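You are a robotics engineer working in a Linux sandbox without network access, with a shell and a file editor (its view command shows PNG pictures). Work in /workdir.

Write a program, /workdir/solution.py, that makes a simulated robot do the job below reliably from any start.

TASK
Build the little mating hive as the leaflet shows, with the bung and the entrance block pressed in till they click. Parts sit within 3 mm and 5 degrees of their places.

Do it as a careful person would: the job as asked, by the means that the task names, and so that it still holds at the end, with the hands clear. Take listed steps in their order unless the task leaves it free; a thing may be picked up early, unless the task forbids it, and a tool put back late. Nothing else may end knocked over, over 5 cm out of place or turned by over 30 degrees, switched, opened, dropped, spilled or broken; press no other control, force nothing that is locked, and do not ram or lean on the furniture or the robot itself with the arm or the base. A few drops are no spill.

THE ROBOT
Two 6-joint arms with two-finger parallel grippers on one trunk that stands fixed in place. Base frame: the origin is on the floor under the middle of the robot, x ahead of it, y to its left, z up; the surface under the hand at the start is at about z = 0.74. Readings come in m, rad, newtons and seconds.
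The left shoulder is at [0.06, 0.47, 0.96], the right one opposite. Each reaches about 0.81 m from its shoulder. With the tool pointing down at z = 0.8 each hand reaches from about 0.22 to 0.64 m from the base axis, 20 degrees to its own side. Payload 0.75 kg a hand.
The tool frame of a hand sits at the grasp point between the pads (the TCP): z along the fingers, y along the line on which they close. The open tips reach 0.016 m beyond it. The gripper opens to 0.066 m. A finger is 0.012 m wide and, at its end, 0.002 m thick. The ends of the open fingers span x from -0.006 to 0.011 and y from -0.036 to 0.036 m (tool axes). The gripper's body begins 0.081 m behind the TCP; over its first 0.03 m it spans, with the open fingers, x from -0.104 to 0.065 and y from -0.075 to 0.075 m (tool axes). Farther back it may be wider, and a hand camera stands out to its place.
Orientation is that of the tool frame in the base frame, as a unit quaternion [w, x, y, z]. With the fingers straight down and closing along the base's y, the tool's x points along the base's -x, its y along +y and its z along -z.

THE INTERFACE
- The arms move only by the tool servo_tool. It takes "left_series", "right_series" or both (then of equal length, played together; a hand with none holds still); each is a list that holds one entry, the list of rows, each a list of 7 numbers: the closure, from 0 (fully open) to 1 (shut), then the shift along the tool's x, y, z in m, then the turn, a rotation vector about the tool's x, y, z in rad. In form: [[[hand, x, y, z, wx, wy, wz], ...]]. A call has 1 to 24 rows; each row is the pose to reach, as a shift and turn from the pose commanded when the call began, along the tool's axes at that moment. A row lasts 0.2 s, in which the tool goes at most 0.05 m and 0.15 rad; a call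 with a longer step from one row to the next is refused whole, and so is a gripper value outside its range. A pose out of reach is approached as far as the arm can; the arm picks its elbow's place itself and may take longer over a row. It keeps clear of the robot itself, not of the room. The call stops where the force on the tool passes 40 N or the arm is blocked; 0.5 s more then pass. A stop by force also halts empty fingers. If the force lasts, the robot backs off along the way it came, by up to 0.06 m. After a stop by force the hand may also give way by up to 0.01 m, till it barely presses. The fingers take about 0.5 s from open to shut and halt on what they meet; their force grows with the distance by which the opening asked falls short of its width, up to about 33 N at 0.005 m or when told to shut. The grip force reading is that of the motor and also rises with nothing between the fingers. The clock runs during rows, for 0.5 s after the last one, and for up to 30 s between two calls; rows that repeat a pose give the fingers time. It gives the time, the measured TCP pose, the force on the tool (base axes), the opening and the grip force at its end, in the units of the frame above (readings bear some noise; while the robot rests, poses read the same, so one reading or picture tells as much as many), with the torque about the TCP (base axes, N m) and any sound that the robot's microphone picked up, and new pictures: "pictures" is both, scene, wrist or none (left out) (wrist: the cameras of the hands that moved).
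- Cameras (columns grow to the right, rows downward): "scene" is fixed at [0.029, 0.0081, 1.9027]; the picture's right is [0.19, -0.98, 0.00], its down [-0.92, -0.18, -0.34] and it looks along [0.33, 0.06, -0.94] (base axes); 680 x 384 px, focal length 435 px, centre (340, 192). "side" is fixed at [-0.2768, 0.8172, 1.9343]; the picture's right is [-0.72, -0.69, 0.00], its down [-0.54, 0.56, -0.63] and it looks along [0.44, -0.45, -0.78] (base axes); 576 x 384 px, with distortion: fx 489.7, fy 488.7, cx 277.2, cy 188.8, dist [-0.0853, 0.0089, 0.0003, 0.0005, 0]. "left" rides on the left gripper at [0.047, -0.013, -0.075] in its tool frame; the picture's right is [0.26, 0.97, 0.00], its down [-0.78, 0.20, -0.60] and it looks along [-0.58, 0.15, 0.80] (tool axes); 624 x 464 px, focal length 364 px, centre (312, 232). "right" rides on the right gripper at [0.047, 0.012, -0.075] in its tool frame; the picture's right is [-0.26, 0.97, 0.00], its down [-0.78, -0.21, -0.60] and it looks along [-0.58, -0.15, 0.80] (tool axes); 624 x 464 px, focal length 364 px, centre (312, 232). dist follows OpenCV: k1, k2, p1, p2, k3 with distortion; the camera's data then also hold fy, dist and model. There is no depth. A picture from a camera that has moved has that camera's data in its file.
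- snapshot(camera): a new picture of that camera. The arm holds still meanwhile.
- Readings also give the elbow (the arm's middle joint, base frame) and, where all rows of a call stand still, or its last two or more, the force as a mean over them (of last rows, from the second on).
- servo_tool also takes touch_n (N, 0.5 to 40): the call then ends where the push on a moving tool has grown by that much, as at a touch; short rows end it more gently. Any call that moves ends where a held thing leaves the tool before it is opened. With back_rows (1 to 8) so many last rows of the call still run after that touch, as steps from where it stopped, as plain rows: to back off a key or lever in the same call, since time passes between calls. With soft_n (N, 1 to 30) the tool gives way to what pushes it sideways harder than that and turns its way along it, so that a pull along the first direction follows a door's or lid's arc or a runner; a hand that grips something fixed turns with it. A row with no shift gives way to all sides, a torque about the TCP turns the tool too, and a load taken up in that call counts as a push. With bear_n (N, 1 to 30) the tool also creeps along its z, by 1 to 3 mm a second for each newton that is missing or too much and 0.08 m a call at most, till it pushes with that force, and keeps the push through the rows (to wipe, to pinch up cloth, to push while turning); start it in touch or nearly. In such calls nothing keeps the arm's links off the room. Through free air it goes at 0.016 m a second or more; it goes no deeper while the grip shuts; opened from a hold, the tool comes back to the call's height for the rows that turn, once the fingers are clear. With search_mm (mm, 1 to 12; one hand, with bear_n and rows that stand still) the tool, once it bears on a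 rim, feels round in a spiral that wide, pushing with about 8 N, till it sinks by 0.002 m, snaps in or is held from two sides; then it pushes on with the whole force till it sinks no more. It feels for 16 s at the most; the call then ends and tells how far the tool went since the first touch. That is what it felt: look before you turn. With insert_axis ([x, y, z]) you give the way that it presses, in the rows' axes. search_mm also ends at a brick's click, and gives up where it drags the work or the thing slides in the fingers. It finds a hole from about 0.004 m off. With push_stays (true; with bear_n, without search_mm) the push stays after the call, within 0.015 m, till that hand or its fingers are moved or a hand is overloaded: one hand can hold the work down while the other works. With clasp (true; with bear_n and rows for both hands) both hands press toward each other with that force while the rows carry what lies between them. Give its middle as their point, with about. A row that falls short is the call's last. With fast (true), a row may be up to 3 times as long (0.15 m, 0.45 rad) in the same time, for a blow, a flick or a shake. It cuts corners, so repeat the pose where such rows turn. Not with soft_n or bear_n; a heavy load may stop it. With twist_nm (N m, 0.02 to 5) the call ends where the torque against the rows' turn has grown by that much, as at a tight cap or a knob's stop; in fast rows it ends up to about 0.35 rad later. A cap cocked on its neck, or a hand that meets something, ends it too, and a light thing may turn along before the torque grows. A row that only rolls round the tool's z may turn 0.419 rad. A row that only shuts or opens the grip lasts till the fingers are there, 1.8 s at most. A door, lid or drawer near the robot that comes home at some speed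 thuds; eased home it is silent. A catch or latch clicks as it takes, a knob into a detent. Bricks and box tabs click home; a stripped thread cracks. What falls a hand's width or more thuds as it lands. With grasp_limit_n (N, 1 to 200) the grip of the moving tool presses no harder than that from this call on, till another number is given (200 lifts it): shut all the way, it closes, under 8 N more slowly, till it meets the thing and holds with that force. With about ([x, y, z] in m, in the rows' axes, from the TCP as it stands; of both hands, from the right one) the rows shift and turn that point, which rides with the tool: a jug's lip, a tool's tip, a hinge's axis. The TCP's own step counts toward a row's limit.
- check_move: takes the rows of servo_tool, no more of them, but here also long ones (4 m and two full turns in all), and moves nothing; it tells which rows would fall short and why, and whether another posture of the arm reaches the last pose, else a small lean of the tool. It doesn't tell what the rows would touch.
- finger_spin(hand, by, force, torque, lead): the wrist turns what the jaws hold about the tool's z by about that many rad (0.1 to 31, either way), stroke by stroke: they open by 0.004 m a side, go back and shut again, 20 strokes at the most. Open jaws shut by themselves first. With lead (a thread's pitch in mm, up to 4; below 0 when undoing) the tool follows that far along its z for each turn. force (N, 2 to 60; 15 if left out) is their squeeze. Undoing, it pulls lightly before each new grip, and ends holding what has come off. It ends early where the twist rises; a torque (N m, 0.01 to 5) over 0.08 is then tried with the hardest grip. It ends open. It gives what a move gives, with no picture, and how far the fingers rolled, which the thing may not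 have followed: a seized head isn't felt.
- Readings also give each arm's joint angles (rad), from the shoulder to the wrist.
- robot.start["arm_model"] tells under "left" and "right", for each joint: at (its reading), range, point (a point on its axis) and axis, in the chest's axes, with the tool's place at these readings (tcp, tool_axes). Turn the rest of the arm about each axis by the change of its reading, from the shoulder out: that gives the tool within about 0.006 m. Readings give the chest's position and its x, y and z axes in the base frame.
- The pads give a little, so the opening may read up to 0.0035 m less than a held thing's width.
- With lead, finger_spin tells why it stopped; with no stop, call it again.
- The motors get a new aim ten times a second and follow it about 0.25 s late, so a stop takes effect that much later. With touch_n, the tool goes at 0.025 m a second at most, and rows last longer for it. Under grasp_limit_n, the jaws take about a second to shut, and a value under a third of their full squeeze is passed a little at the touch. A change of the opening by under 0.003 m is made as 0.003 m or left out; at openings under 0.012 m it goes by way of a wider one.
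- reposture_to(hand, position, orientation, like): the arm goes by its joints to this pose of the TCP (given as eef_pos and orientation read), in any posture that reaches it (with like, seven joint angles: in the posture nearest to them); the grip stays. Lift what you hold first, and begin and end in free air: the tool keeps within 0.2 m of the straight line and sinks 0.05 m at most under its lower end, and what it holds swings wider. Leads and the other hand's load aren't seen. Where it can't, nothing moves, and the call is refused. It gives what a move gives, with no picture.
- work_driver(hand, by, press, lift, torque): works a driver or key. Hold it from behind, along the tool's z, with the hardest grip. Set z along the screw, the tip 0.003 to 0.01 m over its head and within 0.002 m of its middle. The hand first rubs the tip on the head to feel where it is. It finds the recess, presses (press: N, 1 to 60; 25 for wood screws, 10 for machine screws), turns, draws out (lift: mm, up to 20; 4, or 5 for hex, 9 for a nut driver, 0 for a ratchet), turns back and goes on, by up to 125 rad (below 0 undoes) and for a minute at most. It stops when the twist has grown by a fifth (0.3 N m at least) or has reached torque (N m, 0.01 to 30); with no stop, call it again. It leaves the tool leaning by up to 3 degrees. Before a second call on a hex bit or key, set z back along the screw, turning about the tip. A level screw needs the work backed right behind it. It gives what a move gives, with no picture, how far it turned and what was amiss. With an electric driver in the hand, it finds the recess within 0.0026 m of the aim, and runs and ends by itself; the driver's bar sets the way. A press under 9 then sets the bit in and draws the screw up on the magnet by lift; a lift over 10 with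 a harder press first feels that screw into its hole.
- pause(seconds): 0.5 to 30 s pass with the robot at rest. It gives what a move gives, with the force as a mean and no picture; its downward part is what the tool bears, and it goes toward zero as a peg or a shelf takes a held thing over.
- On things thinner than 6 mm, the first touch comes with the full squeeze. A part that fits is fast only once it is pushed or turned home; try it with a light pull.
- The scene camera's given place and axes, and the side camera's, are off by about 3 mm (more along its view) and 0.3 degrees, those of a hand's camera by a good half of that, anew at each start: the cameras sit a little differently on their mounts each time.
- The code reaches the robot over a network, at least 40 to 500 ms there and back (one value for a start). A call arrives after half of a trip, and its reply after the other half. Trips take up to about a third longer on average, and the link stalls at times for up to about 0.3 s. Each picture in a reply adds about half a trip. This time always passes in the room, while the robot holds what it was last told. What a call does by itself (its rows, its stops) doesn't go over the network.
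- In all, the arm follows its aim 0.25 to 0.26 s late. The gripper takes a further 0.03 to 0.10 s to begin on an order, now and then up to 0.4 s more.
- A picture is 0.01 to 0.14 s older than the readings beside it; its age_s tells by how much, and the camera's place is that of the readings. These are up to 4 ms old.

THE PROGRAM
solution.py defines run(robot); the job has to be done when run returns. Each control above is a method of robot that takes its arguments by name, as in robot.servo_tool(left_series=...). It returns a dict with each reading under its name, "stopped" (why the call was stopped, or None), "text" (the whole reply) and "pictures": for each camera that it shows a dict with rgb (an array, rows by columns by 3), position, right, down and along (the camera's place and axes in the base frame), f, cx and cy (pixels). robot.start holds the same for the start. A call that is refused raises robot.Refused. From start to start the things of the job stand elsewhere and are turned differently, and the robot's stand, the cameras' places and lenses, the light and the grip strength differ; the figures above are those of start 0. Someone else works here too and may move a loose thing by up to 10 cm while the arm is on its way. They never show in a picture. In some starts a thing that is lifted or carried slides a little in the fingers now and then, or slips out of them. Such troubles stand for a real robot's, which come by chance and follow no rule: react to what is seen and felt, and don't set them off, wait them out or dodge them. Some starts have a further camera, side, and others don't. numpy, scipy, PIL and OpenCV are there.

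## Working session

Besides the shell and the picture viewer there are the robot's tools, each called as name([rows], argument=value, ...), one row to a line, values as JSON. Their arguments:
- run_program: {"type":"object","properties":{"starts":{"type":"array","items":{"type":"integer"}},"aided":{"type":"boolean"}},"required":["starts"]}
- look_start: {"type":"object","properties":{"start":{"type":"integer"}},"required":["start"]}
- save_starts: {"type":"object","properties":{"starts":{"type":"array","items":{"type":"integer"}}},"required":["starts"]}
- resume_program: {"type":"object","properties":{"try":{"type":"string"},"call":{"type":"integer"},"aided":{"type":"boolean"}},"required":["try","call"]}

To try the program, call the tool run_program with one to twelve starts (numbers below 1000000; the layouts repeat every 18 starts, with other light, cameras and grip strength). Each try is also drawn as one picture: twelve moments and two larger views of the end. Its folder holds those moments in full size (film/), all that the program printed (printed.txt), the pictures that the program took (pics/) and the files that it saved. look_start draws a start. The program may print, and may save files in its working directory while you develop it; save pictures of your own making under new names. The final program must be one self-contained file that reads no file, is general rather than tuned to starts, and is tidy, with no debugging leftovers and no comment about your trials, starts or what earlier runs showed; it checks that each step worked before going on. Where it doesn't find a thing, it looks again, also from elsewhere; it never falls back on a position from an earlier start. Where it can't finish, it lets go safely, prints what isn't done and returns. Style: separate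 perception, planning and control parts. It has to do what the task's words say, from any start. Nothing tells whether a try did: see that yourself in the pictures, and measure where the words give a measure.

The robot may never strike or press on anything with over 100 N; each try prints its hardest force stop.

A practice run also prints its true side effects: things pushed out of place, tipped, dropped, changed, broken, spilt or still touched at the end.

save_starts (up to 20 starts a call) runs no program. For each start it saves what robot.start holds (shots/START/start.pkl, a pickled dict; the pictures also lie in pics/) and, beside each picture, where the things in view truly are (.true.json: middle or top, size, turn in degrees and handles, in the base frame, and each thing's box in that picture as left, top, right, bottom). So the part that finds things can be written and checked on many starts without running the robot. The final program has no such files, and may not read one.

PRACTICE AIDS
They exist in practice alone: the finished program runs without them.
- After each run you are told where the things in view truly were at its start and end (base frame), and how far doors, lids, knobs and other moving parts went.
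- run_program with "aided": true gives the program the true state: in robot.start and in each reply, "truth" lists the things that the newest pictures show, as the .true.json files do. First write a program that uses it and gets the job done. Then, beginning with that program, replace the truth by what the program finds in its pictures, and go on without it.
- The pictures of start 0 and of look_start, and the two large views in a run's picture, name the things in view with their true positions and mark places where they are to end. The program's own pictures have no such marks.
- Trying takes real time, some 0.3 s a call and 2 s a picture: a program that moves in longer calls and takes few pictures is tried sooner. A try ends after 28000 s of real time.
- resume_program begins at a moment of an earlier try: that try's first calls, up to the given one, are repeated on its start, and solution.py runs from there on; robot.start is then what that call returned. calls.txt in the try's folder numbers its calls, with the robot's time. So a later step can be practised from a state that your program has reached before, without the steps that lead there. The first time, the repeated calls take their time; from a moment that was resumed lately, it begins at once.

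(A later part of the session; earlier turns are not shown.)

```bash
cd /workdir/dev; cat src/45_plans.py
```

```text
# Where the fingers grip and where they end, in the tool frame.
PAD, TIP = mm(3, 0, 12), mm(3, 0, 16)


def tightness(gap, least, ample):
    """The cost of a narrow gap."""
    return np.where(gap < least, np.inf, np.maximum(ample - gap, 0) / (ample - least))


class Grips:
    """The ways to hold a kind of part: tool poses in its frame, and what each one costs.

    pads: (x, y, z, cost) of the point between the fingertips, in millimetres.
    headings: turns of the closing line from the part's y; leans: turns about that line.
    """

    def __init__(self, kind, width, pads, headings, leans, best_lean=0):
        self.width, self.tools, self.costs = width / 1000, [], []
        self.opening = self.width + (0.03 if kind == 'floor' else 0.014)
        body = skin(gripper_boxes(self.opening)[np.r_[3:6, 9:17]])
        for (*pad, cost), heading, lean, flip in itertools.product(pads, headings, leans, (0, np.pi)):
            tool = (mm(*pad) @ turn(2, np.radians(heading)) @ turn(1, np.radians(lean))
                    @ turn(2, flip) @ DOWN @ inverse(PAD))
            if box_distance(apply(tool, body), SHAPES[kind].bulk).min() > 0.003:
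                self.tools.append(tool)
                self.costs.append(cost + 0.25 * ((lean - best_lean) / 30) ** 2)
        self.tools, self.costs = np.array(self.tools), np.array(self.costs)

    def nearest(self, tool):
        """The number of the grip that is most like a tool pose."""
        return np.linalg.norm(((self.tools - tool) @ PAD)[:, :3] * [0.03, 0.03, 0.03, 1], axis=(1, 2)).argmin()

    def pair_costs(self):
        """What it costs to have two grips at once, by the gap between the hands."""
        boxes, pads = gripper_boxes(self.opening), self.tools @ PAD
        points, gaps = skin(boxes[np.r_[1:6, 12:17]], 0.03), np.zeros((len(pads), len(pads)))
        for tool, pad, row in zip(self.tools, pads, gaps):
            apart = (np.linalg.norm((pads - pad)[:, :3, 3], axis=1) > 0.02) & (pads[:, :3, 2] @ pad[:3, 2] < 0.7)
            apart &= ((pads - pad)[:, :3, 3] * (pads - pad)[:, :3, 2]).sum(1) < 0
            row[apart] = box_distance(apply(inverse(tool) @ self.tools[apart], points), boxes).min(1, initial=1)
        return tightness(np.minimum(gaps, gaps.T), 0.007, 0.016)


BAR_PADS = [(0, y, -9 if abs(y) > 30 else -7, abs(y) / 30) for y in (-43, -22, -12, 0, 12, 22, 43)]
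GRIPS = {kind: Grips(kind, *rest) for kind, *rest in [
    ('floor', 26, [(107 * i, 60 * j, 122, 0) for i, j in CORNERS], (0, 90), range(-40, 41, 10)),
    ('back wall', 17, [(4, -4, 77, 0)], (0,), range(-30, 31, 10)),
    ('front wall', 17, [(4, 4, 77, 0)], (0,), range(-30, 31, 10)),
    ('end wall', 9, [(0, 0, 80, 0)], (0,), range(-24, 25, 8)),
    ('block', 48, [(0, -9, 9, 0)], (90,), range(-40, 41, 8)),
    ('feeder', 6, [(0, 0, 84, 0)], (0,), range(-16, 17, 8)),
    ('excluder', 12, BAR_PADS, (90,), range(-55, 56, 11)),
    ('frame', 16, BAR_PADS, (90,), range(-55, 56, 11)),
    ('crown', 17, [(0, 0, 15, 0)], (0,), range(-30, 31, 10)),
    ('bung', 31.5, [(0, 0, 13.5, 0)], range(0, 180, 30), range(-20, 21, 10)),
    ('roof', 22, [(x, 0, 37, abs(x) / 25) for x in range(-45, 46, 15)], (0,), range(-40, 41, 10)),
]}

# The heights over its place at which a part can catch on a rim, and how many of its turns look alike.
GATES = {'back wall': [0.124], 'front wall': [0.124], 'end wall': [0.124], 'block': [0.0],
         'feeder': [0.124, 0.1, 0.0], 'excluder': [0.099, 0.016], 'frame': [0.092, 0.016],
         'crown': [0.024], 'bung': [0.0073], 'roof': [0.018]}
ALIKE = {'end wall': 2, 'feeder': 2, 'excluder': 2, 'frame': 2, 'roof': 2, 'bung': 12}


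def list_braces():
    """Tool poses, in the floor's frame, that set the shut fingertips against the back wall."""
    height, heading, lean, roll = (a.ravel() for a in np.meshgrid(
        [50, 65, 80], np.radians(range(-40, 41, 10)), np.radians(range(40, 81, 10)), np.arange(4) * np.pi / 2))
    tools = mm(0, 65.3, height) @ turn(2, heading) @ turn(0, -lean) @ turn(2, roll) @ DOWN @ inverse(TIP)
    points = apply(tools, skin(gripper_boxes(0)[np.r_[2:6, 8:17]], 0.012))
    hive = np.r_[SHAPES['floor'].bulk, [[(-0.1, 0.1), (-0.0643, 0.0643), (0, 0.116)]]]
    gaps = np.array([min(box_distance(some, hive).min(), some[:, 2].min() - 0.01) for some in points])
    costs = 0.3 * tightness(gaps, 0.0, 0.004) + (height - 50) / 100
    return tools[np.isfinite(costs)], costs[np.isfinite(costs)]


BRACES, BRACE_COSTS = list_braces()


def places_of(thing):
    """The poses on the floor in which a part is in its place."""
    count = ALIKE.get(thing.kind, 1)
    return PLACES[thing.name] @ turn(2, 2 * np.pi * np.arange(count) / count)


def misfit(thing, at):
    """How far a pose on the floor is from a part's place, as a share of what is accepted."""
    middle = shift(*thing.shape.bounds.mean(1))
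    offsets = [to_vector(inverse(place @ middle) @ at @ middle) for place in places_of(thing)]
    return min(max(np.linalg.norm(off[:3]) / 0.0026, np.linalg.norm(off[3:]) / 0.07) for off in offsets)


def effort(kin, tools, rise=0.0):
    """The worse of the strains at a tool pose and some way above it."""
    cost = strain(kin.inverse(tools))
    return np.maximum(cost, strain(kin.inverse(shift(z=rise) @ tools))) if rise else cost


def crowding_gaps(name, tools):
    """For tool poses in a part's frame, the gap at its place to the parts that go in before it."""
    step, gaps = list(PLACES).index(name), []
    for _, kind, place in [(None, 'floor', np.eye(4))] + LEAFLET[:step]:
        loose = kind == 'feeder'
        boxes = gripper_boxes(GRIPS[KINDS[name]].width + (0.008 if loose else 0.002))
        points = np.r_[skin(boxes, 0.015), skin(boxes[np.r_[0:3, 6:9]], 0.004)]
        points = apply(inverse(place) @ PLACES[name] @ tools, points)
        gaps.append(box_distance(points, SHAPES[kind].bulk).min(-1) - 0.003 * loose)
    return np.min(gaps, axis=0)


@functools.cache
def crowding_costs(name):
    """What each grip on a part costs at its place."""
    grips = GRIPS[KINDS[name]]
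    return grips.costs + 0.5 * tightness(crowding_gaps(name, grips.tools), 0.0005, 0.004)


def is_cramped(world, thing):
    """Whether a part sits so askew in the fingers that they would meet the hive before it is home."""
    return crowding_gaps(thing.name, world.relative(thing.parent, thing)) < -0.002


def fitting_costs(kin, thing, floors):
    """For each pose of the floor and each grip, what it costs to fit a part."""
    tools = places_of(thing)[:, None] @ GRIPS[thing.kind].tools
    cost = effort(kin, floors[..., None, None, :, :] @ tools, GATES[thing.kind][0] + 0.02)
    return cost.min(-2) + crowding_costs(thing.name)


def picking_costs(world, hand, thing, station=None):
    """For each grip, what it costs to lift a part from where it is, and the tool's pose in its frame.

    Where the arm falls short, the tool may be tipped; the part then swings into line as it is lifted.
    """
    grips, at = GRIPS[thing.kind], world.pose(thing)
    tilts = np.radians([0, -6, 6, -12, 12, -17, 17, -22, 22])
    depth = thing.shape.bounds[2, 1] - (grips.tools[0] @ PAD)[2, 3]
    tools = (shift(z=grips.width / 2 * np.abs(np.sin(tilts))) @ grips.tools[:, None] @ PAD
             @ turn(0, tilts) @ shift(y=-depth / 2 * np.sin(tilts)) @ inverse(PAD))
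    cost = effort(hand.kin, at @ tools, 0.03) + (tilts / np.radians(12)) ** 2 + 0.4 * (tilts != 0)
    tools = tools[np.arange(len(tools)), cost.argmin(1)]
    gaps = hand_room(world, hand, thing, station).tool_clearance(at @ tools)
    return cost.min(1) + 0.3 * tightness(gaps, 0.0005, 0.005), tools


def hand_room(world, hand, thing, station=None):
    """The room for an open hand that takes a thing or lets it go, with the hive at its station if given."""
    skip = [thing] + [world['floor']] * (station is not None)
    room = Room(world, hand, skip, GRIPS[thing.kind].opening, held=[], other_arm=False)
    if station is not None:
        room.obstacles.append((inverse(station), SHAPES['floor'].bounds[None]))
    return room


def cheapest(costs, limit=60):
    """The indices of the lowest finite costs, in their order."""
    order = np.argsort(costs, axis=None)[:limit]
    return [np.unravel_index(k, costs.shape) for k in order if np.isfinite(costs.flat[k])]


def meeting_costs(world, thing, offers):
    """What passing a part on costs for each of the right hand's grips, of the left's, and each pose."""
    left, right = (world.hands[name] for name in HANDS)
    grips = GRIPS[thing.kind]
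    x, y, yaw = np.meshgrid([0.3, 0.36, 0.42], [-0.12, -0.04, 0.04], np.radians(np.arange(0, 360, 15)))
    poses = (shift(x, y, 0.92 - thing.shape.bounds[2, 0]) @ turn(2, yaw)).reshape(-1, 4, 4)
    taking = (effort(left.kin, poses @ grips.tools[:, None], 0.04)
              + fitting_costs(left.kin, thing, world.pose(world['floor']))[:, None])
    giving = effort(right.kin, poses @ grips.tools[offers, None], 0.04)
    return giving[:, None] + grips.pair_costs[offers, :, None] + taking, poses


def footprint(boxes, step=0.024):
    """Points spread over the ground that some boxes cover."""
    flat = np.array(boxes)
    flat[:, 2] = 0
    return np.unique(skin(flat, step), axis=0)


class GapMap:
    """The distance over the table to the nearest of some boxes, given as (pose, boxes)."""

    CELL, ORIGIN, SIZE = 0.004, np.array([0.0, -0.6]), (250, 370)

    def __init__(self, obstacles):
        free = np.ones(self.SIZE, 'u1')
        for at, boxes in obstacles:
            for xs, ys, _ in boxes:
                corners = apply(at, np.c_[xs[[0, 0, 1, 1]], ys[[0, 1, 1, 0]], np.zeros(4)])
                cv2.fillConvexPoly(free, self.cells(corners)[:, ::-1].copy(), 0)
        self.gaps = self.CELL * (cv2.distanceTransform(free, cv2.DIST_L2, 5)
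                                 - cv2.distanceTransform(1 - free, cv2.DIST_L2, 5))

    def cells(self, points):
        return np.round((points[..., :2] - self.ORIGIN) / self.CELL).astype('i4')

    def gap(self, poses, points):
        """The least distance of some points, for each pose of their frame."""
        cells = np.clip(self.cells(apply(poses, points)), 0, np.subtract(self.SIZE, 1))
        return self.gaps[cells[..., 0], cells[..., 1]].min(-1)


class Floorplan:
    """The floor's cheapest way over the table to a station where the left arm can fit every part."""

    XS, YS = np.arange(0.32, 0.68, 0.02), np.arange(-0.06, 0.38, 0.02)
    YAWS = np.radians(np.arange(-180, 180, 15))
    MOVABLE = {'crown': 0.9, 'feeder': 0.3, 'block': 0.3, 'bung': 0.3}
    BASE = SHAPES['floor'].bulk[:2]
    PORCH = np.array([[(-0.07, 0.07), (-0.205, 0.17), (0, 0)]])

    def __init__(self, world):
        self.world = world
        self.poses = on_table(*np.meshgrid(self.XS, self.YS, self.YAWS, indexing='ij'))
        away = np.linalg.norm(self.poses[..., :2, 3] - world.hands['left'].kin.shoulder[:2], axis=-1)
        near = (away > 0.39) & (away < 0.55)
        self.work = np.full(near.shape, np.inf)
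        self.work[near] = np.concatenate([self.work_cost(some) for some in np.array_split(self.poses[near], 24)])

    def movable(self):
        return [self.world[name] for name in self.MOVABLE if self.world[name] in self.world.lying()]

    def work_cost(self, floors):
        world = self.world
        names = ('back wall', 'left wall', 'right wall', 'front wall', 'block', 'feeder')
        cost = sum(fitting_costs(world.hands['left'].kin, world[name], floors).min(-1) for name in names)
        bracing = effort(world.hands['right'].kin, floors[..., None, :, :] @ BRACES) + BRACE_COSTS
        return np.minimum(cost + bracing.min(-1), 50)

    def crowding(self, floors):
        """What passing through a pose costs, and what staying there does."""
        world = self.world
        base, porch = footprint(self.BASE, 0.03), footprint(self.PORCH, 0.036)
        fixed = [(world.pose(thing), thing.shape.bulk) for thing in world.lying()
                 if thing.name not in ('floor', *self.MOVABLE)]
        fixed = GapMap(fixed + [(np.eye(4), np.array([ROBOT_BOXES[0]] + world.keep_out))])
        gap = fixed.gap(floors, base)
        outside = np.maximum(world.front_edge + 0.005 - apply(floors, base)[..., 0].min(-1), 0)
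        passing = 0.15 * (np.maximum(0.027 - gap, 0) / 0.015) ** 3 + (outside / 0.04) ** 2
        gap = np.minimum(gap, fixed.gap(floors, porch) + 0.005)
        staying = 0.3 * (np.maximum(0.032 - gap, 0) / 0.015) ** 3 + (outside / 0.025) ** 2
        for thing in self.movable():
            in_way = GapMap([(world.pose(thing), thing.shape.bulk)]).gap(floors, base) < 0.018
            passing = passing + self.MOVABLE[thing.name] / 6 * in_way
            staying = staying + self.MOVABLE[thing.name] * in_way
        return passing, staying

    def plan(self):
        """The poses from here to the station, and how much going there gains over staying."""
        here = self.world.pose(self.world['floor'])
        passing, staying = self.crowding(self.poses)
        value = self.work + staying
        moves = [m for m in itertools.product((-1, 0, 1), repeat=3) if any(m)]
        choice = np.full(value.shape, -1)
        for _ in range(30):
            ahead = np.pad(np.pad(value + passing, [(1, 1), (1, 1), (0, 0)], constant_values=np.inf),
                           [(0, 0), (0, 0), (1, 1)], 'wrap')
            for number, move in enumerate(moves):
                cost = np.roll(ahead, np.negative(move), (0, 1, 2))[1:-1, 1:-1, 1:-1]
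                cost = cost + 0.03 * np.linalg.norm(np.multiply(move, [1, 1, 2]))
                choice[cost < value] = number
                value = np.minimum(value, cost)
        cell = np.array([np.abs(self.XS - here[0, 3]).argmin(), np.abs(self.YS - here[1, 3]).argmin(),
                         np.abs(wrap(self.YAWS - yaw_of(here))).argmin()])
        way = []
        while choice[tuple(cell)] >= 0:
            cell = (cell + moves[choice[tuple(cell)]]) % value.shape
            way.append(self.poses[tuple(cell)])
        way = np.array(way or [self.poses[tuple(cell)]])
        return way, float(self.work_cost(here) + self.crowding(here)[1] - value[tuple(cell)])

    @classmethod
    def swept(cls, way, thing):
        """The ground that a thing has to leave to the floor, and to the hand that fits the block."""
        tall = thing.shape.bounds[2, 1] > 0.05
        return GapMap([(at, cls.BASE) for at in way] + [(way[-1], cls.PORCH)] * int(tall))


def plan_stroke(world, way):
    """The grip on a post that draws the floor farthest along its way, and the poses it goes through."""
    floor, hand, grips = world['floor'], world.hands['left'], GRIPS['floor']
    here = world.pose(floor)
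    turned = np.abs(np.cumsum(wrap(np.diff(yaw_of(np.r_[here[None], way])))))
    poses = np.r_[here[None], way[:max(np.searchsorted(np.maximum.accumulate(turned), 1.15), 1)]]
    tools = poses @ grips.tools[:, None]
    cost = np.maximum.accumulate(effort(hand.kin, tools, 0.04), axis=1)[:, 1:]
    pull = (poses[1:, :2, 3] - here[:2, 3]) @ (tools[:, 0, :2, 3] - here[:2, 3]).T
    cost = cost + grips.costs[:, None] - 0.5 * np.arange(len(poses) - 1) - 30 * pull.T
    room = hand_room(world, hand, floor)
    for k, last in cheapest(cost):
        if room.tool_clearance(tools[k, :last + 2]).min() > 0.012:
            return grips.tools[k], poses[1:last + 2]
    raise Trouble('no post of the floor can be reached')


def free_places(world, thing, alike=1):
    """The poses on the table where there is room for a part, and what setting it there costs."""
    x, y, yaw = np.meshgrid(np.arange(0.22, 0.62, 0.02), np.arange(-0.3, 0.72, 0.02),
                            np.radians(np.arange(0, 360 / alike, 30)))
    poses = on_table(x, y, yaw).reshape(-1, 4, 4) @ shift(z=-thing.shape.bounds[2, 0])
    points = footprint(thing.shape.bulk, 0.04)
    gap = GapMap([(world.pose(other), other.shape.bulk)
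                  for other in world.lying() if other is not thing]).gap(poses, points)
    cost = 0.4 * tightness(gap, 0.018, 0.05) + np.linalg.norm(poses[:, :2, 3] - world.pose(thing)[:2, 3], axis=1)
    xs, ys, _ = apply(poses, points).T
    keep = np.isfinite(cost) & (xs.min(0) > world.front_edge + 0.015) & (ys.max(0) < world.left_edge - 0.02)
    return poses[keep], cost[keep]


def plan_setting_down(world, thing):
    """The nearest free place on the table for a part that is in a hand."""
    hand, (poses, cost) = thing.parent, free_places(world, thing)
    tools, room = poses @ world.relative(hand, thing), Room(world, hand)
    for k, in cheapest(cost + effort(hand.kin, tools, 0.035), 300):
        if room.tool_clearance(shift(z=0.02) @ tools[k]) > 0.012:
            return poses[k]
    raise Trouble(f'no free place for the {thing.name}')


def plan_parking(world, thing, way):
    """Plans to set a part down off the floor's way, where the left hand can take it as it needs to.

    If the left hand can't reach the part now, the right sets it where it can.
    Returns the hand, the grip's number, the tool's pose in the part's frame, and the part's new pose.
    """
    grips, left = GRIPS[thing.kind], world.hands['left']
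    hand, (picking, tools) = left, picking_costs(world, left, thing)
    if picking.min() > 3:
        other = picking_costs(world, world.other(left), thing)
        if other[0].min() < picking.min():
            hand, (picking, tools) = world.other(left), other
    poses, cost = free_places(world, thing, ALIKE.get(thing.kind, 1))
    unfit = np.inf if hand is left else 4
    gap = Floorplan.swept(way, thing).gap(poses, footprint(thing.shape.bulk, 0.04))
    cost += np.minimum(0.5 * tightness(gap, 0.025, 0.05), unfit)
    poses, cost = poses[np.isfinite(cost)], cost[np.isfinite(cost)]
    fitting = fitting_costs(left.kin, thing, way[-1])
    later = effort(left.kin, poses[:, None] @ grips.tools, 0.03)
    downs = effort(hand.kin, poses[:, None] @ grips.tools, 0.03) + grips.costs + picking
    spare = unfit + 3 * later.min(1)
    later += fitting - fitting.min()
    now, then = hand_room(world, hand, thing), hand_room(world, left, thing, way[-1])
    order = np.argsort(cost + downs.min(1) + np.minimum(later.min(1), spare))
    for some in np.array_split(order, len(order) // 150 + 1):
        down, up = downs[some].argmin(1), later[some].argmin(1)
        raised = shift(z=0.015) @ poses[some]
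        total = later[some, up] + tightness(then.tool_clearance(raised @ grips.tools[up]), 0.01, 0.016)
        total = np.minimum(np.where(total < 2, total, np.inf), spare[some]) + cost[some] + downs[some, down]
        total += tightness(now.tool_clearance(raised @ grips.tools[down]), 0.01, 0.016)
        for k, in cheapest(total, 1):
            return hand, down[k], tools[down[k]], poses[some[k]]
    raise Trouble(f'no free place for the {thing.name}')


def is_in_way(world, thing, way, margin):
    return Floorplan.swept(way, thing).gap(world.pose(thing), footprint(thing.shape.bulk)) < margin


def is_awkward(world, thing, station):
    """Whether a part is where the left hand can't well take it as its place asks."""
    left = world.hands['left']
    fitting = fitting_costs(left.kin, thing, station)
    picking = picking_costs(world, left, thing, station if thing.parent is None else None)[0]
    return not (picking + fitting).min() < fitting.min() + 3


def plan_view(hand, room, points, distance, height, beside, avoid, opening):
    """A posture from which a hand's camera has some points in view, past its own fingers.

    distance and height (the angle over the table) are those wished for; `beside` is a
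    posture to keep near, `avoid` are postures that have been tried.
    """
    far, rise, around, roll, nod = (a.ravel() for a in np.meshgrid(
        distance * np.array([1, 1.25, 1.55]), np.radians([28, 38, 50, 62, 76]),
        np.radians(np.arange(0, 360, 15)), np.radians(np.arange(0, 360, 30)), [-0.12, -0.3]))
    cameras = (shift(*points.mean(0)) @ turn(2, around) @ turn(1, np.pi / 2 - rise) @ shift(z=far)
               @ turn(0, np.pi) @ turn(2, roll) @ turn(0, nod))
    tools = cameras @ inverse(hand.camera)
    q = hand.kin.inverse(tools)
    seen = hand.sees(apply(inverse(tools), points).reshape(-1, 3), opening).reshape(len(q), -1)
    cost = (strain(q) + 2 * (far / distance - 1) + 2 * (rise - height) ** 2 + 0.1 * q[:, 3] ** 2 - nod
            + 3 * (1 - seen.mean(1)) + 1.5 * np.linalg.norm((q - beside) * JOINT_REACH, axis=1))
    for tried in avoid:
        cost += 3 * (np.linalg.norm(cameras[:, :3, 3] - (hand.kin.forward(tried) @ hand.camera)[:3, 3],
                                    axis=1) < 0.1)
    order = [k for k, in cheapest(np.nan_to_num(cost, nan=np.inf, posinf=np.inf), 1500)]
    for some in np.array_split(order, 75):
        clear = some[room.clearance(q[some]) > 0.032] if len(some) else []
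        if len(clear):
            return q[clear[0]]
    raise Trouble(f'the {hand.name} camera finds no place to look from')
```

```bash
cd /workdir/dev; cat src/50_control.py src/40_planning.py; cat hooks.py; grep -n "^def \|^class " src/10_geometry.py
```

```text
# ============================================================ control

class Stopped(Trouble):
    """The robot ended a move early."""


class Arm:
    """Drives one arm along joint paths and makes up for the play in its joints.

    A joint comes to rest short of its aim by `bias + play * direction`; both
    are learnt from the readings after each free move.
    """

    PLAY = np.array([0.002, 0.02, 0.009, 0.004, 0.004, 0.004])
    STIFFNESS = np.array([155, 260, 230, 80, 80, 20])

    def __init__(self, rig, hand):
        self.rig, self.world, self.hand, self.kin = rig, rig.world, hand, hand.kin
        self.closure = 0.0
        self.start_afresh()
        upright = self.kin.inverse(pose(DOWN[:3, :3], self.kin.forward(hand.q)[:3, 3]))
        if np.abs(upright - hand.q).max() < 0.1:
            self.aim = upright

    def start_afresh(self):
        """Takes the arm to be aimed at where it is, as it is after a stop."""
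        self.aim, self.side = self.hand.q.copy(), np.zeros(6)
        self.lag = np.c_[np.zeros(6), self.PLAY]
        self.lag_doubt = np.array([np.diag([0.008, 0.25 * play]) ** 2 for play in self.PLAY])

    @property
    def q(self):
        return self.world.joints(self.hand)

    @property
    def pose(self):
        return self.world.pose(self.hand)

    def solve(self, poses):
        q = self.kin.inverse(poses)
        if np.isnan(q).any():
            raise Trouble(f'out of the {self.hand.name} arm\'s reach')
        return q

    def aims(self, postures, step):
        """The joint aims, one for each row, that take the arm through true postures."""
        corners = np.vstack([self.q, postures])
        tools = self.kin.forward(corners)
        moves = [difference(b, a) for a, b in zip(tools[:-1], tools[1:])]
        rows = np.maximum([max(np.linalg.norm(m[:3]) / step, np.linalg.norm(m[3:]) / 0.12) for m in moves],
                          np.abs(np.diff(corners, axis=0) * [0.5, 0.5, 0.4, 0.4, 0.25, 0.2]).max(1) / step)
        marks = np.r_[0, np.cumsum(rows)]
        times = np.linspace(0, marks[-1], int(marks[-1]) + 2)
        path = np.stack([np.interp(times, marks, joint) for joint in corners.T], 1)
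        aims, turned = [], path[0]
        for q in path[1:]:
            moving = np.abs(q - turned) > 0.0006
            self.side = np.where(moving, np.sign(q - turned), self.side)
            turned = np.where(moving, q, turned)
            aims.append(q - self.world.correction(self.hand) + self.lag[:, 0] + self.lag[:, 1] * self.side)
        return aims

    def learn(self, before):
        """Updates bias and play from where the joints have come to rest."""
        moved = self.hand.q - before
        for j, (lag, doubt) in enumerate(zip(self.lag, self.lag_doubt)):
            doubt[0, 0] += 0.0008 ** 2 + 0.006 ** 2 * min(np.abs(moved).max(), 1)
            sense = np.array([1, self.side[j]])
            gain = doubt @ sense / (sense @ doubt @ sense + 0.0015 ** 2)
            lag += gain * (self.aim[j] - self.hand.q[j] - sense @ lag)
            doubt -= np.outer(gain, sense @ doubt)
            lag[1] = np.clip(lag[1], 0.3 * self.PLAY[j], 1.8 * self.PLAY[j])

    def follow(self, postures, step=0.03, free=True, rest=0):
        before = self.hand.q
        aims = self.aims(postures, step)
        self.rig.play({self: aims + aims[-1:] * rest})
        if free:
            self.learn(before)

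    def straight(self, goal, step=0.015, free=True):
        self.follow(self.solve(line(self.pose, goal)), step, free)

    def travel(self, goal):
        """Goes to a posture by a clear way."""
        self.follow(Room(self.world, self.hand).route(self.q, goal, self.world.random), rest=2)

    def withdraw(self, posture):
        """Goes to a posture of rest, unless it is there."""
        if np.abs(self.q - posture).max() > 0.2:
            self.travel(posture)

    def error(self, goal, point=np.eye(4)):
        """How far a frame that rides with the tool is from where the tool's goal puts it."""
        return difference(goal @ point, self.pose @ point)

    def settle(self, goal, within=0.001, point=np.eye(4), tries=5):
        """Corrects the pose till the readings agree with the goal."""
        for _ in range(tries):
            error = self.error(goal, point)
            if max(np.linalg.norm(error * [1, 1, 0.5, 0, 0, 0]), 0.08 * np.linalg.norm(error[3:])) < within:
                return
            self.follow(self.solve(goal[None]), 0.01)

    def lift(self, way, least=0.0, step=0.015):
        """Moves straight by a vector, or as far along it as the arm goes with ease."""
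        q = self.kin.inverse(line(self.pose, shift(*way) @ self.pose, 0.005))
        count = np.argmin(np.r_[strain(q) < max(strain(self.q), 1) + 1.5, False])
        if count < len(q) * least / np.linalg.norm(way):
            raise Trouble(f'the {self.hand.name} hand cannot draw back')
        if count:
            self.follow(q[:count], step)

    def pushing(self, goal, force, point):
        """The aim that has a point on the tool push with a force while the tool is held at its goal."""
        q = self.solve(goal)
        give = force @ self.kin.jacobian(q, (goal @ point)[:3, 3])[:3] / self.STIFFNESS
        bias, play = self.lag.T
        return q - self.world.correction(self.hand) + bias + give + 0.5 * np.clip(give, -play, play)

    def prepare(self, opening):
        """Sets the fingers' opening for the next move."""
        self.closure = float(np.clip(1 - opening / FULL_OPENING, 0, 1))

    def grip(self, opening, **options):
        self.prepare(opening)
        self.rig.play({self: [self.aim] * 2}, **options)


class Rig:
    """The robot: sends rows, keeps the world's readings up to date, takes pictures."""

    def __init__(self, robot, world):
        self.robot, self.world, self.heard = robot, world, ''
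        self.read(robot.start)
        self.arms = {name: Arm(self, hand) for name, hand in world.hands.items()}
        for name in HANDS:
            self.picture(name, robot.start['pictures'].get(name))

    def read(self, reply):
        """Joint angles are read coarsely, so the finer reading of the TCP refines them."""
        weights = np.repeat([1 / 0.0001, 1 / 0.0006], 3)
        for name, hand in self.world.hands.items():
            q = np.delete(reply[name + '_joint angles'], 2)
            axes = Rotation.from_quat(np.roll(reply[name + '_orientation'], -1)).as_matrix()
            gap = difference(pose(axes, reply[name + '_eef_pos']), hand.kin.forward(q))
            system = np.r_[hand.kin.jacobian(q) * weights[:, None], np.eye(6) / 0.0005]
            hand.q = q + np.linalg.lstsq(system, np.r_[gap * weights, np.zeros(6)], rcond=None)[0]
            hand.opening, hand.force = reply[name + '_width'], reply[name + '_ft_force']
        self.heard += str(reply.get('heard', ''))

    def play(self, aims, **options):
        """Sends joint aims for one or both arms as rows of tool poses."""
        length = max(map(len, aims.values()))
        joints = np.stack([[arm.aim] + rows + rows[-1:] * (length - len(rows)) for arm, rows in aims.items()], 1)
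        path = []
        for a, b in zip(joints[:-1], joints[1:]):
            moves = np.array([difference(arm.kin.forward(v), arm.kin.forward(u)) for arm, u, v in zip(aims, a, b)])
            parts = (np.linalg.norm(moves.reshape(-1, 2, 3), axis=2) / [0.045, 0.13]).max()
            path += list(np.linspace(a, b, int(parts) + 2)[1:])
        for rows in np.array_split(path, len(path) // 23 + 1):
            series = {}
            for k, arm in enumerate(aims):
                steps = inverse(arm.kin.forward(arm.aim)) @ arm.kin.forward(rows[:, k])
                series[arm.hand.name + '_series'] = [[[arm.closure] + to_vector(s).tolist() for s in steps]]
            try:
                reply = self.robot.servo_tool(**series, **options)
            except self.robot.Refused as refusal:
                raise Trouble(f'the robot has refused a move: {refusal}') from refusal
            self.read(reply)
            halted = False
            for k, arm in enumerate(aims):
                arm.aim = rows[-1, k]
                if reply['stopped'] or f'{arm.hand.name} hand out of reach' in reply['text']:
                    arm.start_afresh()
                    halted = True
            if halted:
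                raise Stopped(reply['stopped'] or 'a move has fallen short')

    def relax(self, arms):
        """Takes the push off some arms: aims them at where they are."""
        for arm in arms:
            arm.side = np.zeros(6)
        self.play({arm: [arm.hand.q + arm.lag[:, 0]] for arm in arms})

    def picture(self, camera, data=None):
        if data is None:
            data = self.robot.snapshot(camera=camera)['pictures'][camera]
        hand = self.world.hands.get(camera)
        picture = Picture(data, hand)
        if hand:
            if hand.camera is None:
                hand.camera, hand.lens = inverse(hand.kin.forward(hand.q)) @ picture.given, Lens(data)
            self.world.age(hand)
        return picture


# ============================================================ planning

class Trouble(Exception):
    """A step didn't go as planned; it may be tried again."""


PARKED = np.array([-0.9, -0.6, 2.2, 0.0, 1.5, 0.0])
READY = np.array([0.1, -0.75, 2.1, 0.0, 1.6, 0.0])
ROBOT_BOXES = np.array([[(-0.5, 0.194), (-0.7, 0.7), (0.795, 0.835)],
                        [(-0.2, 0.07), (-0.07, 0.07), (0.0, 2.0)]])


def box_distance(points, boxes):
    """The distance from each point to the nearest box, below zero inside one."""
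    beyond = np.abs(points[..., None, :] - boxes.mean(2)) - np.diff(boxes)[..., 0] / 2
    outside = np.sqrt((np.maximum(beyond, 0) ** 2).sum(-1))
    return (outside + np.minimum(beyond.max(-1), 0)).min(-1)


def arm_boxes(hand, q, opening):
    """An arm as obstacles: each is the way from the base into a frame, and boxes in that frame."""
    frames = hand.kin.frames(q)
    link = np.array([[(-0.045, 0.045), (-0.05, 0.05), (-0.03, 0.33)]])
    return [(inverse(frames[1]), link + [[(0, 0.05), (0, 0), (0, 0)]]),
            (inverse(frames[3]), link), (inverse(frames[6]), gripper_boxes(opening))]


class Room:
    """What one arm has to keep clear of."""

    FAR = 0.05

    def __init__(self, world, hand, skip=(), opening=None, held=None, other_arm=True):
        self.kin = hand.kin
        riders = world.riders(hand)
        if held is None:
            held = [(thing, world.relative(thing, hand)) for thing in riders]
        self.points = np.concatenate([skin(gripper_boxes(hand.opening if opening is None else opening))]
                                     + [apply(at, thing.shape.skin) for thing, at in held])
        self.obstacles = [(np.eye(4), ROBOT_BOXES)] + [(np.eye(4), box[None]) for box in world.keep_out]
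        for thing in world.known():
            if thing not in riders and thing not in skip:
                self.add(thing, world.pose(thing))
        if other_arm:
            other = world.other(hand)
            self.add_arm(other, world.joints(other), other.opening)

    def add(self, thing, at):
        self.obstacles.append((inverse(at), thing.shape.bulk))

    def add_arm(self, hand, q, opening):
        self.obstacles += arm_boxes(hand, q, opening)

    def clearance(self, q):
        """The gap to the nearest obstacle for each posture, FAR at the most."""
        frames = self.kin.frames(np.atleast_2d(q))
        forearm = apply(frames[3], [(0, 0, z) for z in np.linspace(0, 0.3, 7)])
        points = np.concatenate([apply(frames[6], self.points), forearm], 1)
        girth = np.r_[np.zeros(len(self.points)), np.full(7, 0.05)]
        gaps = np.minimum(points[..., 2] - TABLE - girth, self.FAR)
        cloud = np.array(list(itertools.product(*zip(points.min((0, 1)), points.max((0, 1))))))
        for back, boxes in self.obstacles:
            low, high, corners = boxes[..., 0].min(0), boxes[..., 1].max(0), apply(back, cloud)
            if (corners.min(0) > high + 2 * self.FAR).any() or (corners.max(0) < low - 2 * self.FAR).any():
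                continue
            local = apply(back, points)
            reach = (self.FAR + girth)[:, None]
            i, j = np.nonzero(((local > low - reach) & (local < high + reach)).all(-1))
            gaps[i, j] = np.minimum(gaps[i, j], box_distance(local[i, j], boxes) - girth[j])
        return gaps.min(1)

    def tool_clearance(self, tools):
        """The gap for each tool pose; none at all where the arm doesn't reach."""
        q = self.kin.inverse(tools)
        gaps, reached = np.full(q.shape[:-1], -1.0), ~np.isnan(q[..., 0])
        if reached.any():
            gaps[reached] = self.clearance(q[reached])
        return gaps

    def route(self, start, goal, random):
        """A clear way between two postures, as a list of postures."""
        ends = self.clearance([start, goal])
        raised = [np.clip(q + np.array([0, -1, 0.4, 0, 0.6, 0]) * back, self.kin.LOW, self.kin.HIGH)
                  for q in (start, goal) for back in (0.2, 0.45, 0.8)]
        lifted = [self.kin.inverse(shift(z=z) @ self.kin.forward(q))
                  for q in (start, goal) for z in (0.04, 0.1)]
        nodes = [start, goal] + raised + [q for q in lifted if not np.isnan(q[0])]
        for margin in (0.03, 0.02, 0.012):
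            way = self._search(np.array(nodes), ends, margin)
            if way:
                return way
            share = random.uniform(-0.1, 1.1, (12, 6))
            nodes += list(np.clip(raised[1] + share * (raised[4] - raised[1]) + random.normal(0, 0.25, (12, 6)),
                                  self.kin.LOW + 0.2, self.kin.HIGH - 0.05))
        raise Trouble('no clear way for the arm')

    def _search(self, nodes, ends, margin):
        """A* over straight joint moves. Close to its ends a way may be as tight as they are."""
        nodes = nodes[np.r_[True, True, self.clearance(nodes[2:]) > min(margin, ends.min())]]
        lengths = np.linalg.norm((nodes[:, None] - nodes) * JOINT_REACH, axis=2) + 0.03
        queue, done = [(0.0, 0.0, [0])], set()
        while queue:
            _, cost, way = heapq.heappop(queue)
            last = way[-1]
            if last in done:
                continue
            if len(way) > 1:
                q = np.linspace(nodes[way[-2]], nodes[last], int(lengths[way[-2], last] / 0.02) + 3)
                away = np.linalg.norm((q[:, None] - nodes[:2]) * JOINT_REACH, axis=2)
                needed = np.minimum(margin, (ends - 0.003 + 0.15 * away).min(1))
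                if any((self.clearance(q[k::3]) < needed[k::3]).any() for k in range(3)):
                    continue
            if last == 1:
                return list(nodes[way[1:]])
            done.add(last)
            for k in set(range(len(nodes))) - done:
                total = cost + lengths[last, k]
                heapq.heappush(queue, (total + lengths[k, 1], total, way + [k]))
        return None


JOINT_REACH = np.array([0.5, 0.5, 0.4, 0.25, 0.25, 0.12])


def strain(q):
    """How awkward a posture is: a stretched elbow, a straight wrist, a joint near its end."""
    cost = (6 * np.maximum(1.25 - q[..., 2], 0) ** 2 + 40 * np.maximum(0.8 - q[..., 2], 0) ** 2
            + 30 * np.maximum(0.45 - q[..., 4], 0) ** 2 + 30 * np.maximum(q[..., 4] - 1.9, 0) ** 2
            + 30 * np.maximum(q[..., 2] - 2.7, 0) ** 2 + 30 * np.maximum(np.abs(q[..., 5]) - 2.6, 0) ** 2
            + np.maximum(np.abs(q[..., 3]) - 1.3, 0) ** 2)
    return np.where(np.isnan(cost), np.inf, cost)


# ---------------------------------------------------------------- dev hooks
import sys, types, pickle, io, base64, traceback, time, zlib
np.set_printoptions(suppress=True, linewidth=200, precision=1)
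_m = types.ModuleType('sol'); sys.modules['sol'] = _m
for _k, _v in list(globals().items()):
    if isinstance(_v, type) and _v.__module__ == World.__module__ and _k != 'World': _v.__module__ = 'sol'; setattr(_m, _k, _v)
World.__module__ = 'sol'; _m.World = World
D = types.SimpleNamespace(n=0, t=0, log=open('log.txt', 'w'), rec=[], job=None, depth=0, report='', quiet=False)
def log(*a): print('%d %.0fs' % (D.n, D.t), ' ' * D.depth, *a, file=D.log, flush=True)
class Spy:
    def __init__(s, robot): s.r = robot; s.start = robot.start; s.Refused = robot.Refused
    def __getattr__(s, name):
        def call(**k):
            D.n += 1
            r = getattr(s.r, name)(**k); D.t = r.get('time', D.t)
            if name != 'snapshot':
                rec = {a: b for a, b in r.items() if a not in ('pictures', 'truth', 'text')}; rec['n'] = D.n; rec['opts'] = {a: b for a, b in k.items() if 'series' not in a}
                rec['moved'] = [h for h in HANDS if h + '_series' in k]; D.rec.append(rec)
                extra = [l for l in r['text'].split('\n') if not l.startswith(('time', 'left_', 'right_', 'chest', 'truth'))]
                extra = [l for l in extra if l.strip() and 'joints allow' not in l and 'stops so far' not in l]
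                if r['stopped'] or extra: log('!!', extra, *[(h, r[h + '_eef_pos'], r[h + '_ft_force'], r[h + '_width']) for h in rec['moved'] if r['stopped']])
            return r
        return call
_play = Rig.play
def play(s, aims, **o):
    try: _play(s, aims, **o)
    finally:
        for h, a in s.arms.items(): D.rec[-1][h + '_aim'] = a.aim.copy(); D.rec[-1][h + '_q'] = a.hand.q.copy(); D.rec[-1][h + '_side'] = a.side.copy(); D.rec[-1][h + '_lag'] = a.lag.copy()
Rig.play = play
def overlay(w, pic, things):
    im = np.clip(pic.rgb * 1.2, 0, 255).astype('u1'); C = w.camera(pic)
    for t in things:
        m, h, o = w.outline(t, pic, w.x)
        for a, b in zip(pic.project(C, m - h * .6)[0], pic.project(C, m + h * .6)[0]): cv2.line(im, tuple((a * 16).astype(int)), tuple((b * 16).astype(int)), (0, 255, 255), 1, cv2.LINE_AA, 4)
    return im[..., ::-1]
_picture = Rig.picture
def picture(s, camera, data=None):
    p = _picture(s, camera, data); p.n = D.n; return p
Rig.picture = picture
_conv = World._convinces
def conv(w, things, m, needed):
    hits, weight, number, step = m.hits, m.trace.weight, m.trace.number, m.step
    D.report = f'{hits @ weight / weight.sum():.2f} chi {step @ step:.0f}/{len(step)} ' + ' '.join(f'{things[k].name[:2]}{m.share(number == k, 0):.2f}x{(number == k).sum()}' for k in np.unique(number) if (number == k).sum() > 15 or k == 0)
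    if len(m.trace.pictures) > 1: D.report += ' |' + ''.join(f' {m.share(m.trace.shot == k, 0):.2f}x{(m.trace.shot == k).sum()}' for k in range(2))
    return _conv(w, things, m, needed)
World._convinces = conv
_fit = World.fit
def fit(w, things, pictures, *a):
    D.report = 'unseen'; m = _fit(w, things, pictures, *a)
    if D.report == 'told': return m
    log(('s-' if D.quiet else '') + ('fit' if m else 'FAIL'), things[0].name, [p.n for p in pictures], D.report, '=%.0f' % m if D.quiet else '')
    D.report = 'told'
    for p in pictures:
        if not D.quiet and (m or getattr(p, 'drawn', 0) == 0):
            p.drawn = 1; cv2.imwrite('o%04d.jpg' % p.n, overlay(w, p, w.known()), [1, 85])
            if not m and p is pictures[0]: open('w%04d.pkl' % p.n, 'wb').write(dumps(w))
    return m
World.fit = fit
_search = World.search
def search(w, things, pictures, *a, **k):
    D.quiet = True
    try: m = _search(w, things, pictures, *a, **k)
    finally: D.quiet = False
    for p in pictures:
        if m: cv2.imwrite('o%04d.jpg' % p.n, overlay(w, p, w.known()), [1, 85])
    return m
World.search = search
def where(T): return '%.0f %.0f %.0f' % (*T[:2, 3] * 1e3, np.degrees(yaw_of(T))) if T is not None else None
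_detect = Lookout.detect
def detect(s, survey, thing, around=None, *a):
    r = _detect(s, survey, thing, around, *a); d = around is not None and r[1] is not None and np.linalg.norm((r[1] - around)[:2, 3]) * 1e3
    D.dets = getattr(D, 'dets', []) + ['%s %.2f %s' % (thing.name, r[0], '~%.0f/%.0f' % (d, np.degrees(wrap(yaw_of(r[1]) - yaw_of(around)))) if d and d < 15 else '@' + str(where(r[1])))]
    if not getattr(D, 'batch', 0): log('det', *D.dets); D.dets = []
    return r
Lookout.detect = detect
_glance = Lookout.glance
def glance(s):
    D.batch = 1; old = {t: s.world.pose(t) for t in s.world.lying()}
    try: _glance(s)
    finally: D.batch = 0; log('glance', ', '.join(getattr(D, 'dets', []))); D.dets = []
    for t, T in old.items():
        if not np.allclose(T, s.world.pose(t)): log('!! MOVED', t.name, where(T), '->', where(s.world.pose(t)))
Lookout.glance = glance
def traced(cls, *names):
    for name in names:
        def wrap_(f, name=name):
            def g(s, *a, **k):
                log(name, *[getattr(x, 'name', None) or x.hand.name for x in a if isinstance(x, (Thing, Arm))], *[x for x in a if isinstance(x, (str, float))]); D.depth += 1
                try: return f(s, *a, **k)
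                except Trouble as e:
                    if not getattr(e, 'told', 0): e.told = 1; log('TROUBLE in', name, e)
                    raise
                finally: D.depth -= 1
            return g
        setattr(cls, name, wrap_(getattr(cls, name)))
traced(Handling, 'pick', 'set_down', 'pass_on'); traced(Job, 'park_part', 'drag', 'build', 'recover', 'bring_floor'); traced(Lookout, 'sight', 'hunt', 'find_fallen', 'calibrate')
_close = Handling.take_hold
def take_hold(s, arm, thing, grip, *a):
    e = to_vector(inverse(grip @ PAD) @ s.world.relative(arm.hand, thing) @ PAD) * 1e3
    try: _close(s, arm, thing, grip, *a)
    finally: log('close err', e, 'lean %.0f' % np.degrees(np.arccos(-grip[2, 2])), 'pad', (grip @ PAD)[:3, 3] * 1e3, 'q', (arm.q * 100).round().astype(int), 'width %.1f' % (arm.hand.opening * 1e3))
Handling.take_hold = take_hold
_held = Handling.check_held
def check_held(s, thing, pictures):
    a = s.world.relative(thing, thing.parent); _held(s, thing, pictures); b = s.world.relative(thing, thing.parent)
    v = to_vector(inverse(PAD) @ b @ inverse(a) @ PAD) * 1e3
    if max(np.linalg.norm(v[:3]), np.linalg.norm(v[3:]) / 20) > 1: log('held moved', v, 'w %.1f' % (thing.parent.opening * 1e3))
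Handling.check_held = check_held
_look = Fitting.look
def look(s, *a, **k):
    r = _look(s, *a, **k); log('offset', s.offset() * 1e3); return r
Fitting.look = look
class Pk(pickle.Pickler):
    def persistent_id(s, o):
        if isinstance(o, Spy): return 'robot'
        if isinstance(o, Floorplan): return 'plan'
        if isinstance(o, Shape): return next(k for k, v in SHAPES.items() if v is o)
def dumps(o): b = io.BytesIO(); Pk(b).dump(o); return zlib.compress(b.getvalue())
def loads(b, robot=None):
    u = pickle.Unpickler(io.BytesIO(zlib.decompress(b))); u.persistent_load = lambda k: robot if k == 'robot' else None if k == 'plan' else SHAPES[k]; return u.load()
def checkpoint(tag):
    open('ck%04d.pkl' % D.n, 'wb').write(dumps((D.n, D.job, tag))); log('CHECKPOINT', tag)
    pickle.dump(D.rec, open('rec.pkl', 'wb'))
_build = Job.build
def build(s, thing):
    checkpoint(thing.name); _build(s, thing)
    w = s.world; log('DONE', thing.name, to_vector(inverse(PLACES[thing.name]) @ w.relative(thing, s.floor))[:3] * 1e3, 'misfit %.2f' % misfit(thing, w.relative(thing, s.floor)), 'hive', where(w.pose(s.floor)),
        *(['feeder', w.relative(w['feeder'], s.floor)[:3, 3] * 1e3] if thing.name in ('excluder', 'frame 4') else []))
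Job.build = build
_bring = Job.bring_floor
def bring(s): checkpoint('floor'); _bring(s); log('STATION', where(s.world.pose(s.floor)), '%.1f' % s.station_cost)
Job.bring_floor = bring
_recover = Job.recover
def recover(s, thoroughly): checkpoint('recover'); _recover(s, thoroughly)
Job.recover = recover
_press = PressFitting.press
def press(s, *a):
    n = len(D.rec); _press(s, *a); R = s.world.pose(s.floor)[:3, :3]
    log('press', ' | '.join('%s %s%s' % ((np.array(c['left_eef_pos']) - D.rec[n - 1]['left_eef_pos']) @ R @ s.WAY * 1e3 // .1 / 10, np.round([c['left_ft_force'] @ R @ s.WAY, c['right_ft_force'] @ R @ s.WAY]).astype(int), c.get('heard') or '') for c in D.rec[n:]))
PressFitting.press = press
traced(Fitting, 'offer', 'release', 'turn_back'); traced(PressFitting, 'push_home'); traced(BlockFitting, 'set_brace', 'start_in')
RESUME = None
_run = run
def run(robot):
    spy = Spy(robot)
    try:
        if RESUME:
            D.n, job, tag = loads(base64.b64decode(RESUME), spy); D.job = job; job.rig.read(robot.start); job.plan = Floorplan(job.world)
            if globals().get('PATCH'): PATCH(job)
            for t in job.world.things.values():
                for k, v in vars(Thing(t.name, t.kind, t.states)).items(): vars(t).setdefault(k, v)
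            try:
                if tag == 'recover': job.recover(False)
                if not job.station_cost: job.attempt(job.bring_floor)
                for _ in range(17):
                    if job.to_do() and job.to_do()[0].name != STOP: job.attempt(job.build, job.to_do()[0])
            except Trouble as e: print('Stopping', e)
            job.finish()
        else:
            init = Job.__init__
            def grab(s, r): init(s, r); D.job = s
            Job.__init__ = grab; _run(spy)
    except Exception: log('CRASH', traceback.format_exc()); print(D.n, traceback.format_exc()[-400:])
    log('END cpu %.0f' % time.process_time(), [t.name for t in D.job.to_do()]); checkpoint('end')
STOP = None
22:def pose(rotation=None, position=(0, 0, 0)):
31:def turn(axis, angle):
42:def shift(x=0.0, y=0.0, z=0.0):
46:def mm(x=0.0, y=0.0, z=0.0):
50:def inverse(T):
55:def apply(T, points):
59:def from_vector(v):
64:def to_vector(T):
68:def difference(goal, now):
73:def blend(start, end, share):
78:def line(start, end, step=0.01):
85:def adjoint(T):
93:def yaw_of(T):
97:def wrap(angle):
101:def on_table(x, y, yaw):
```

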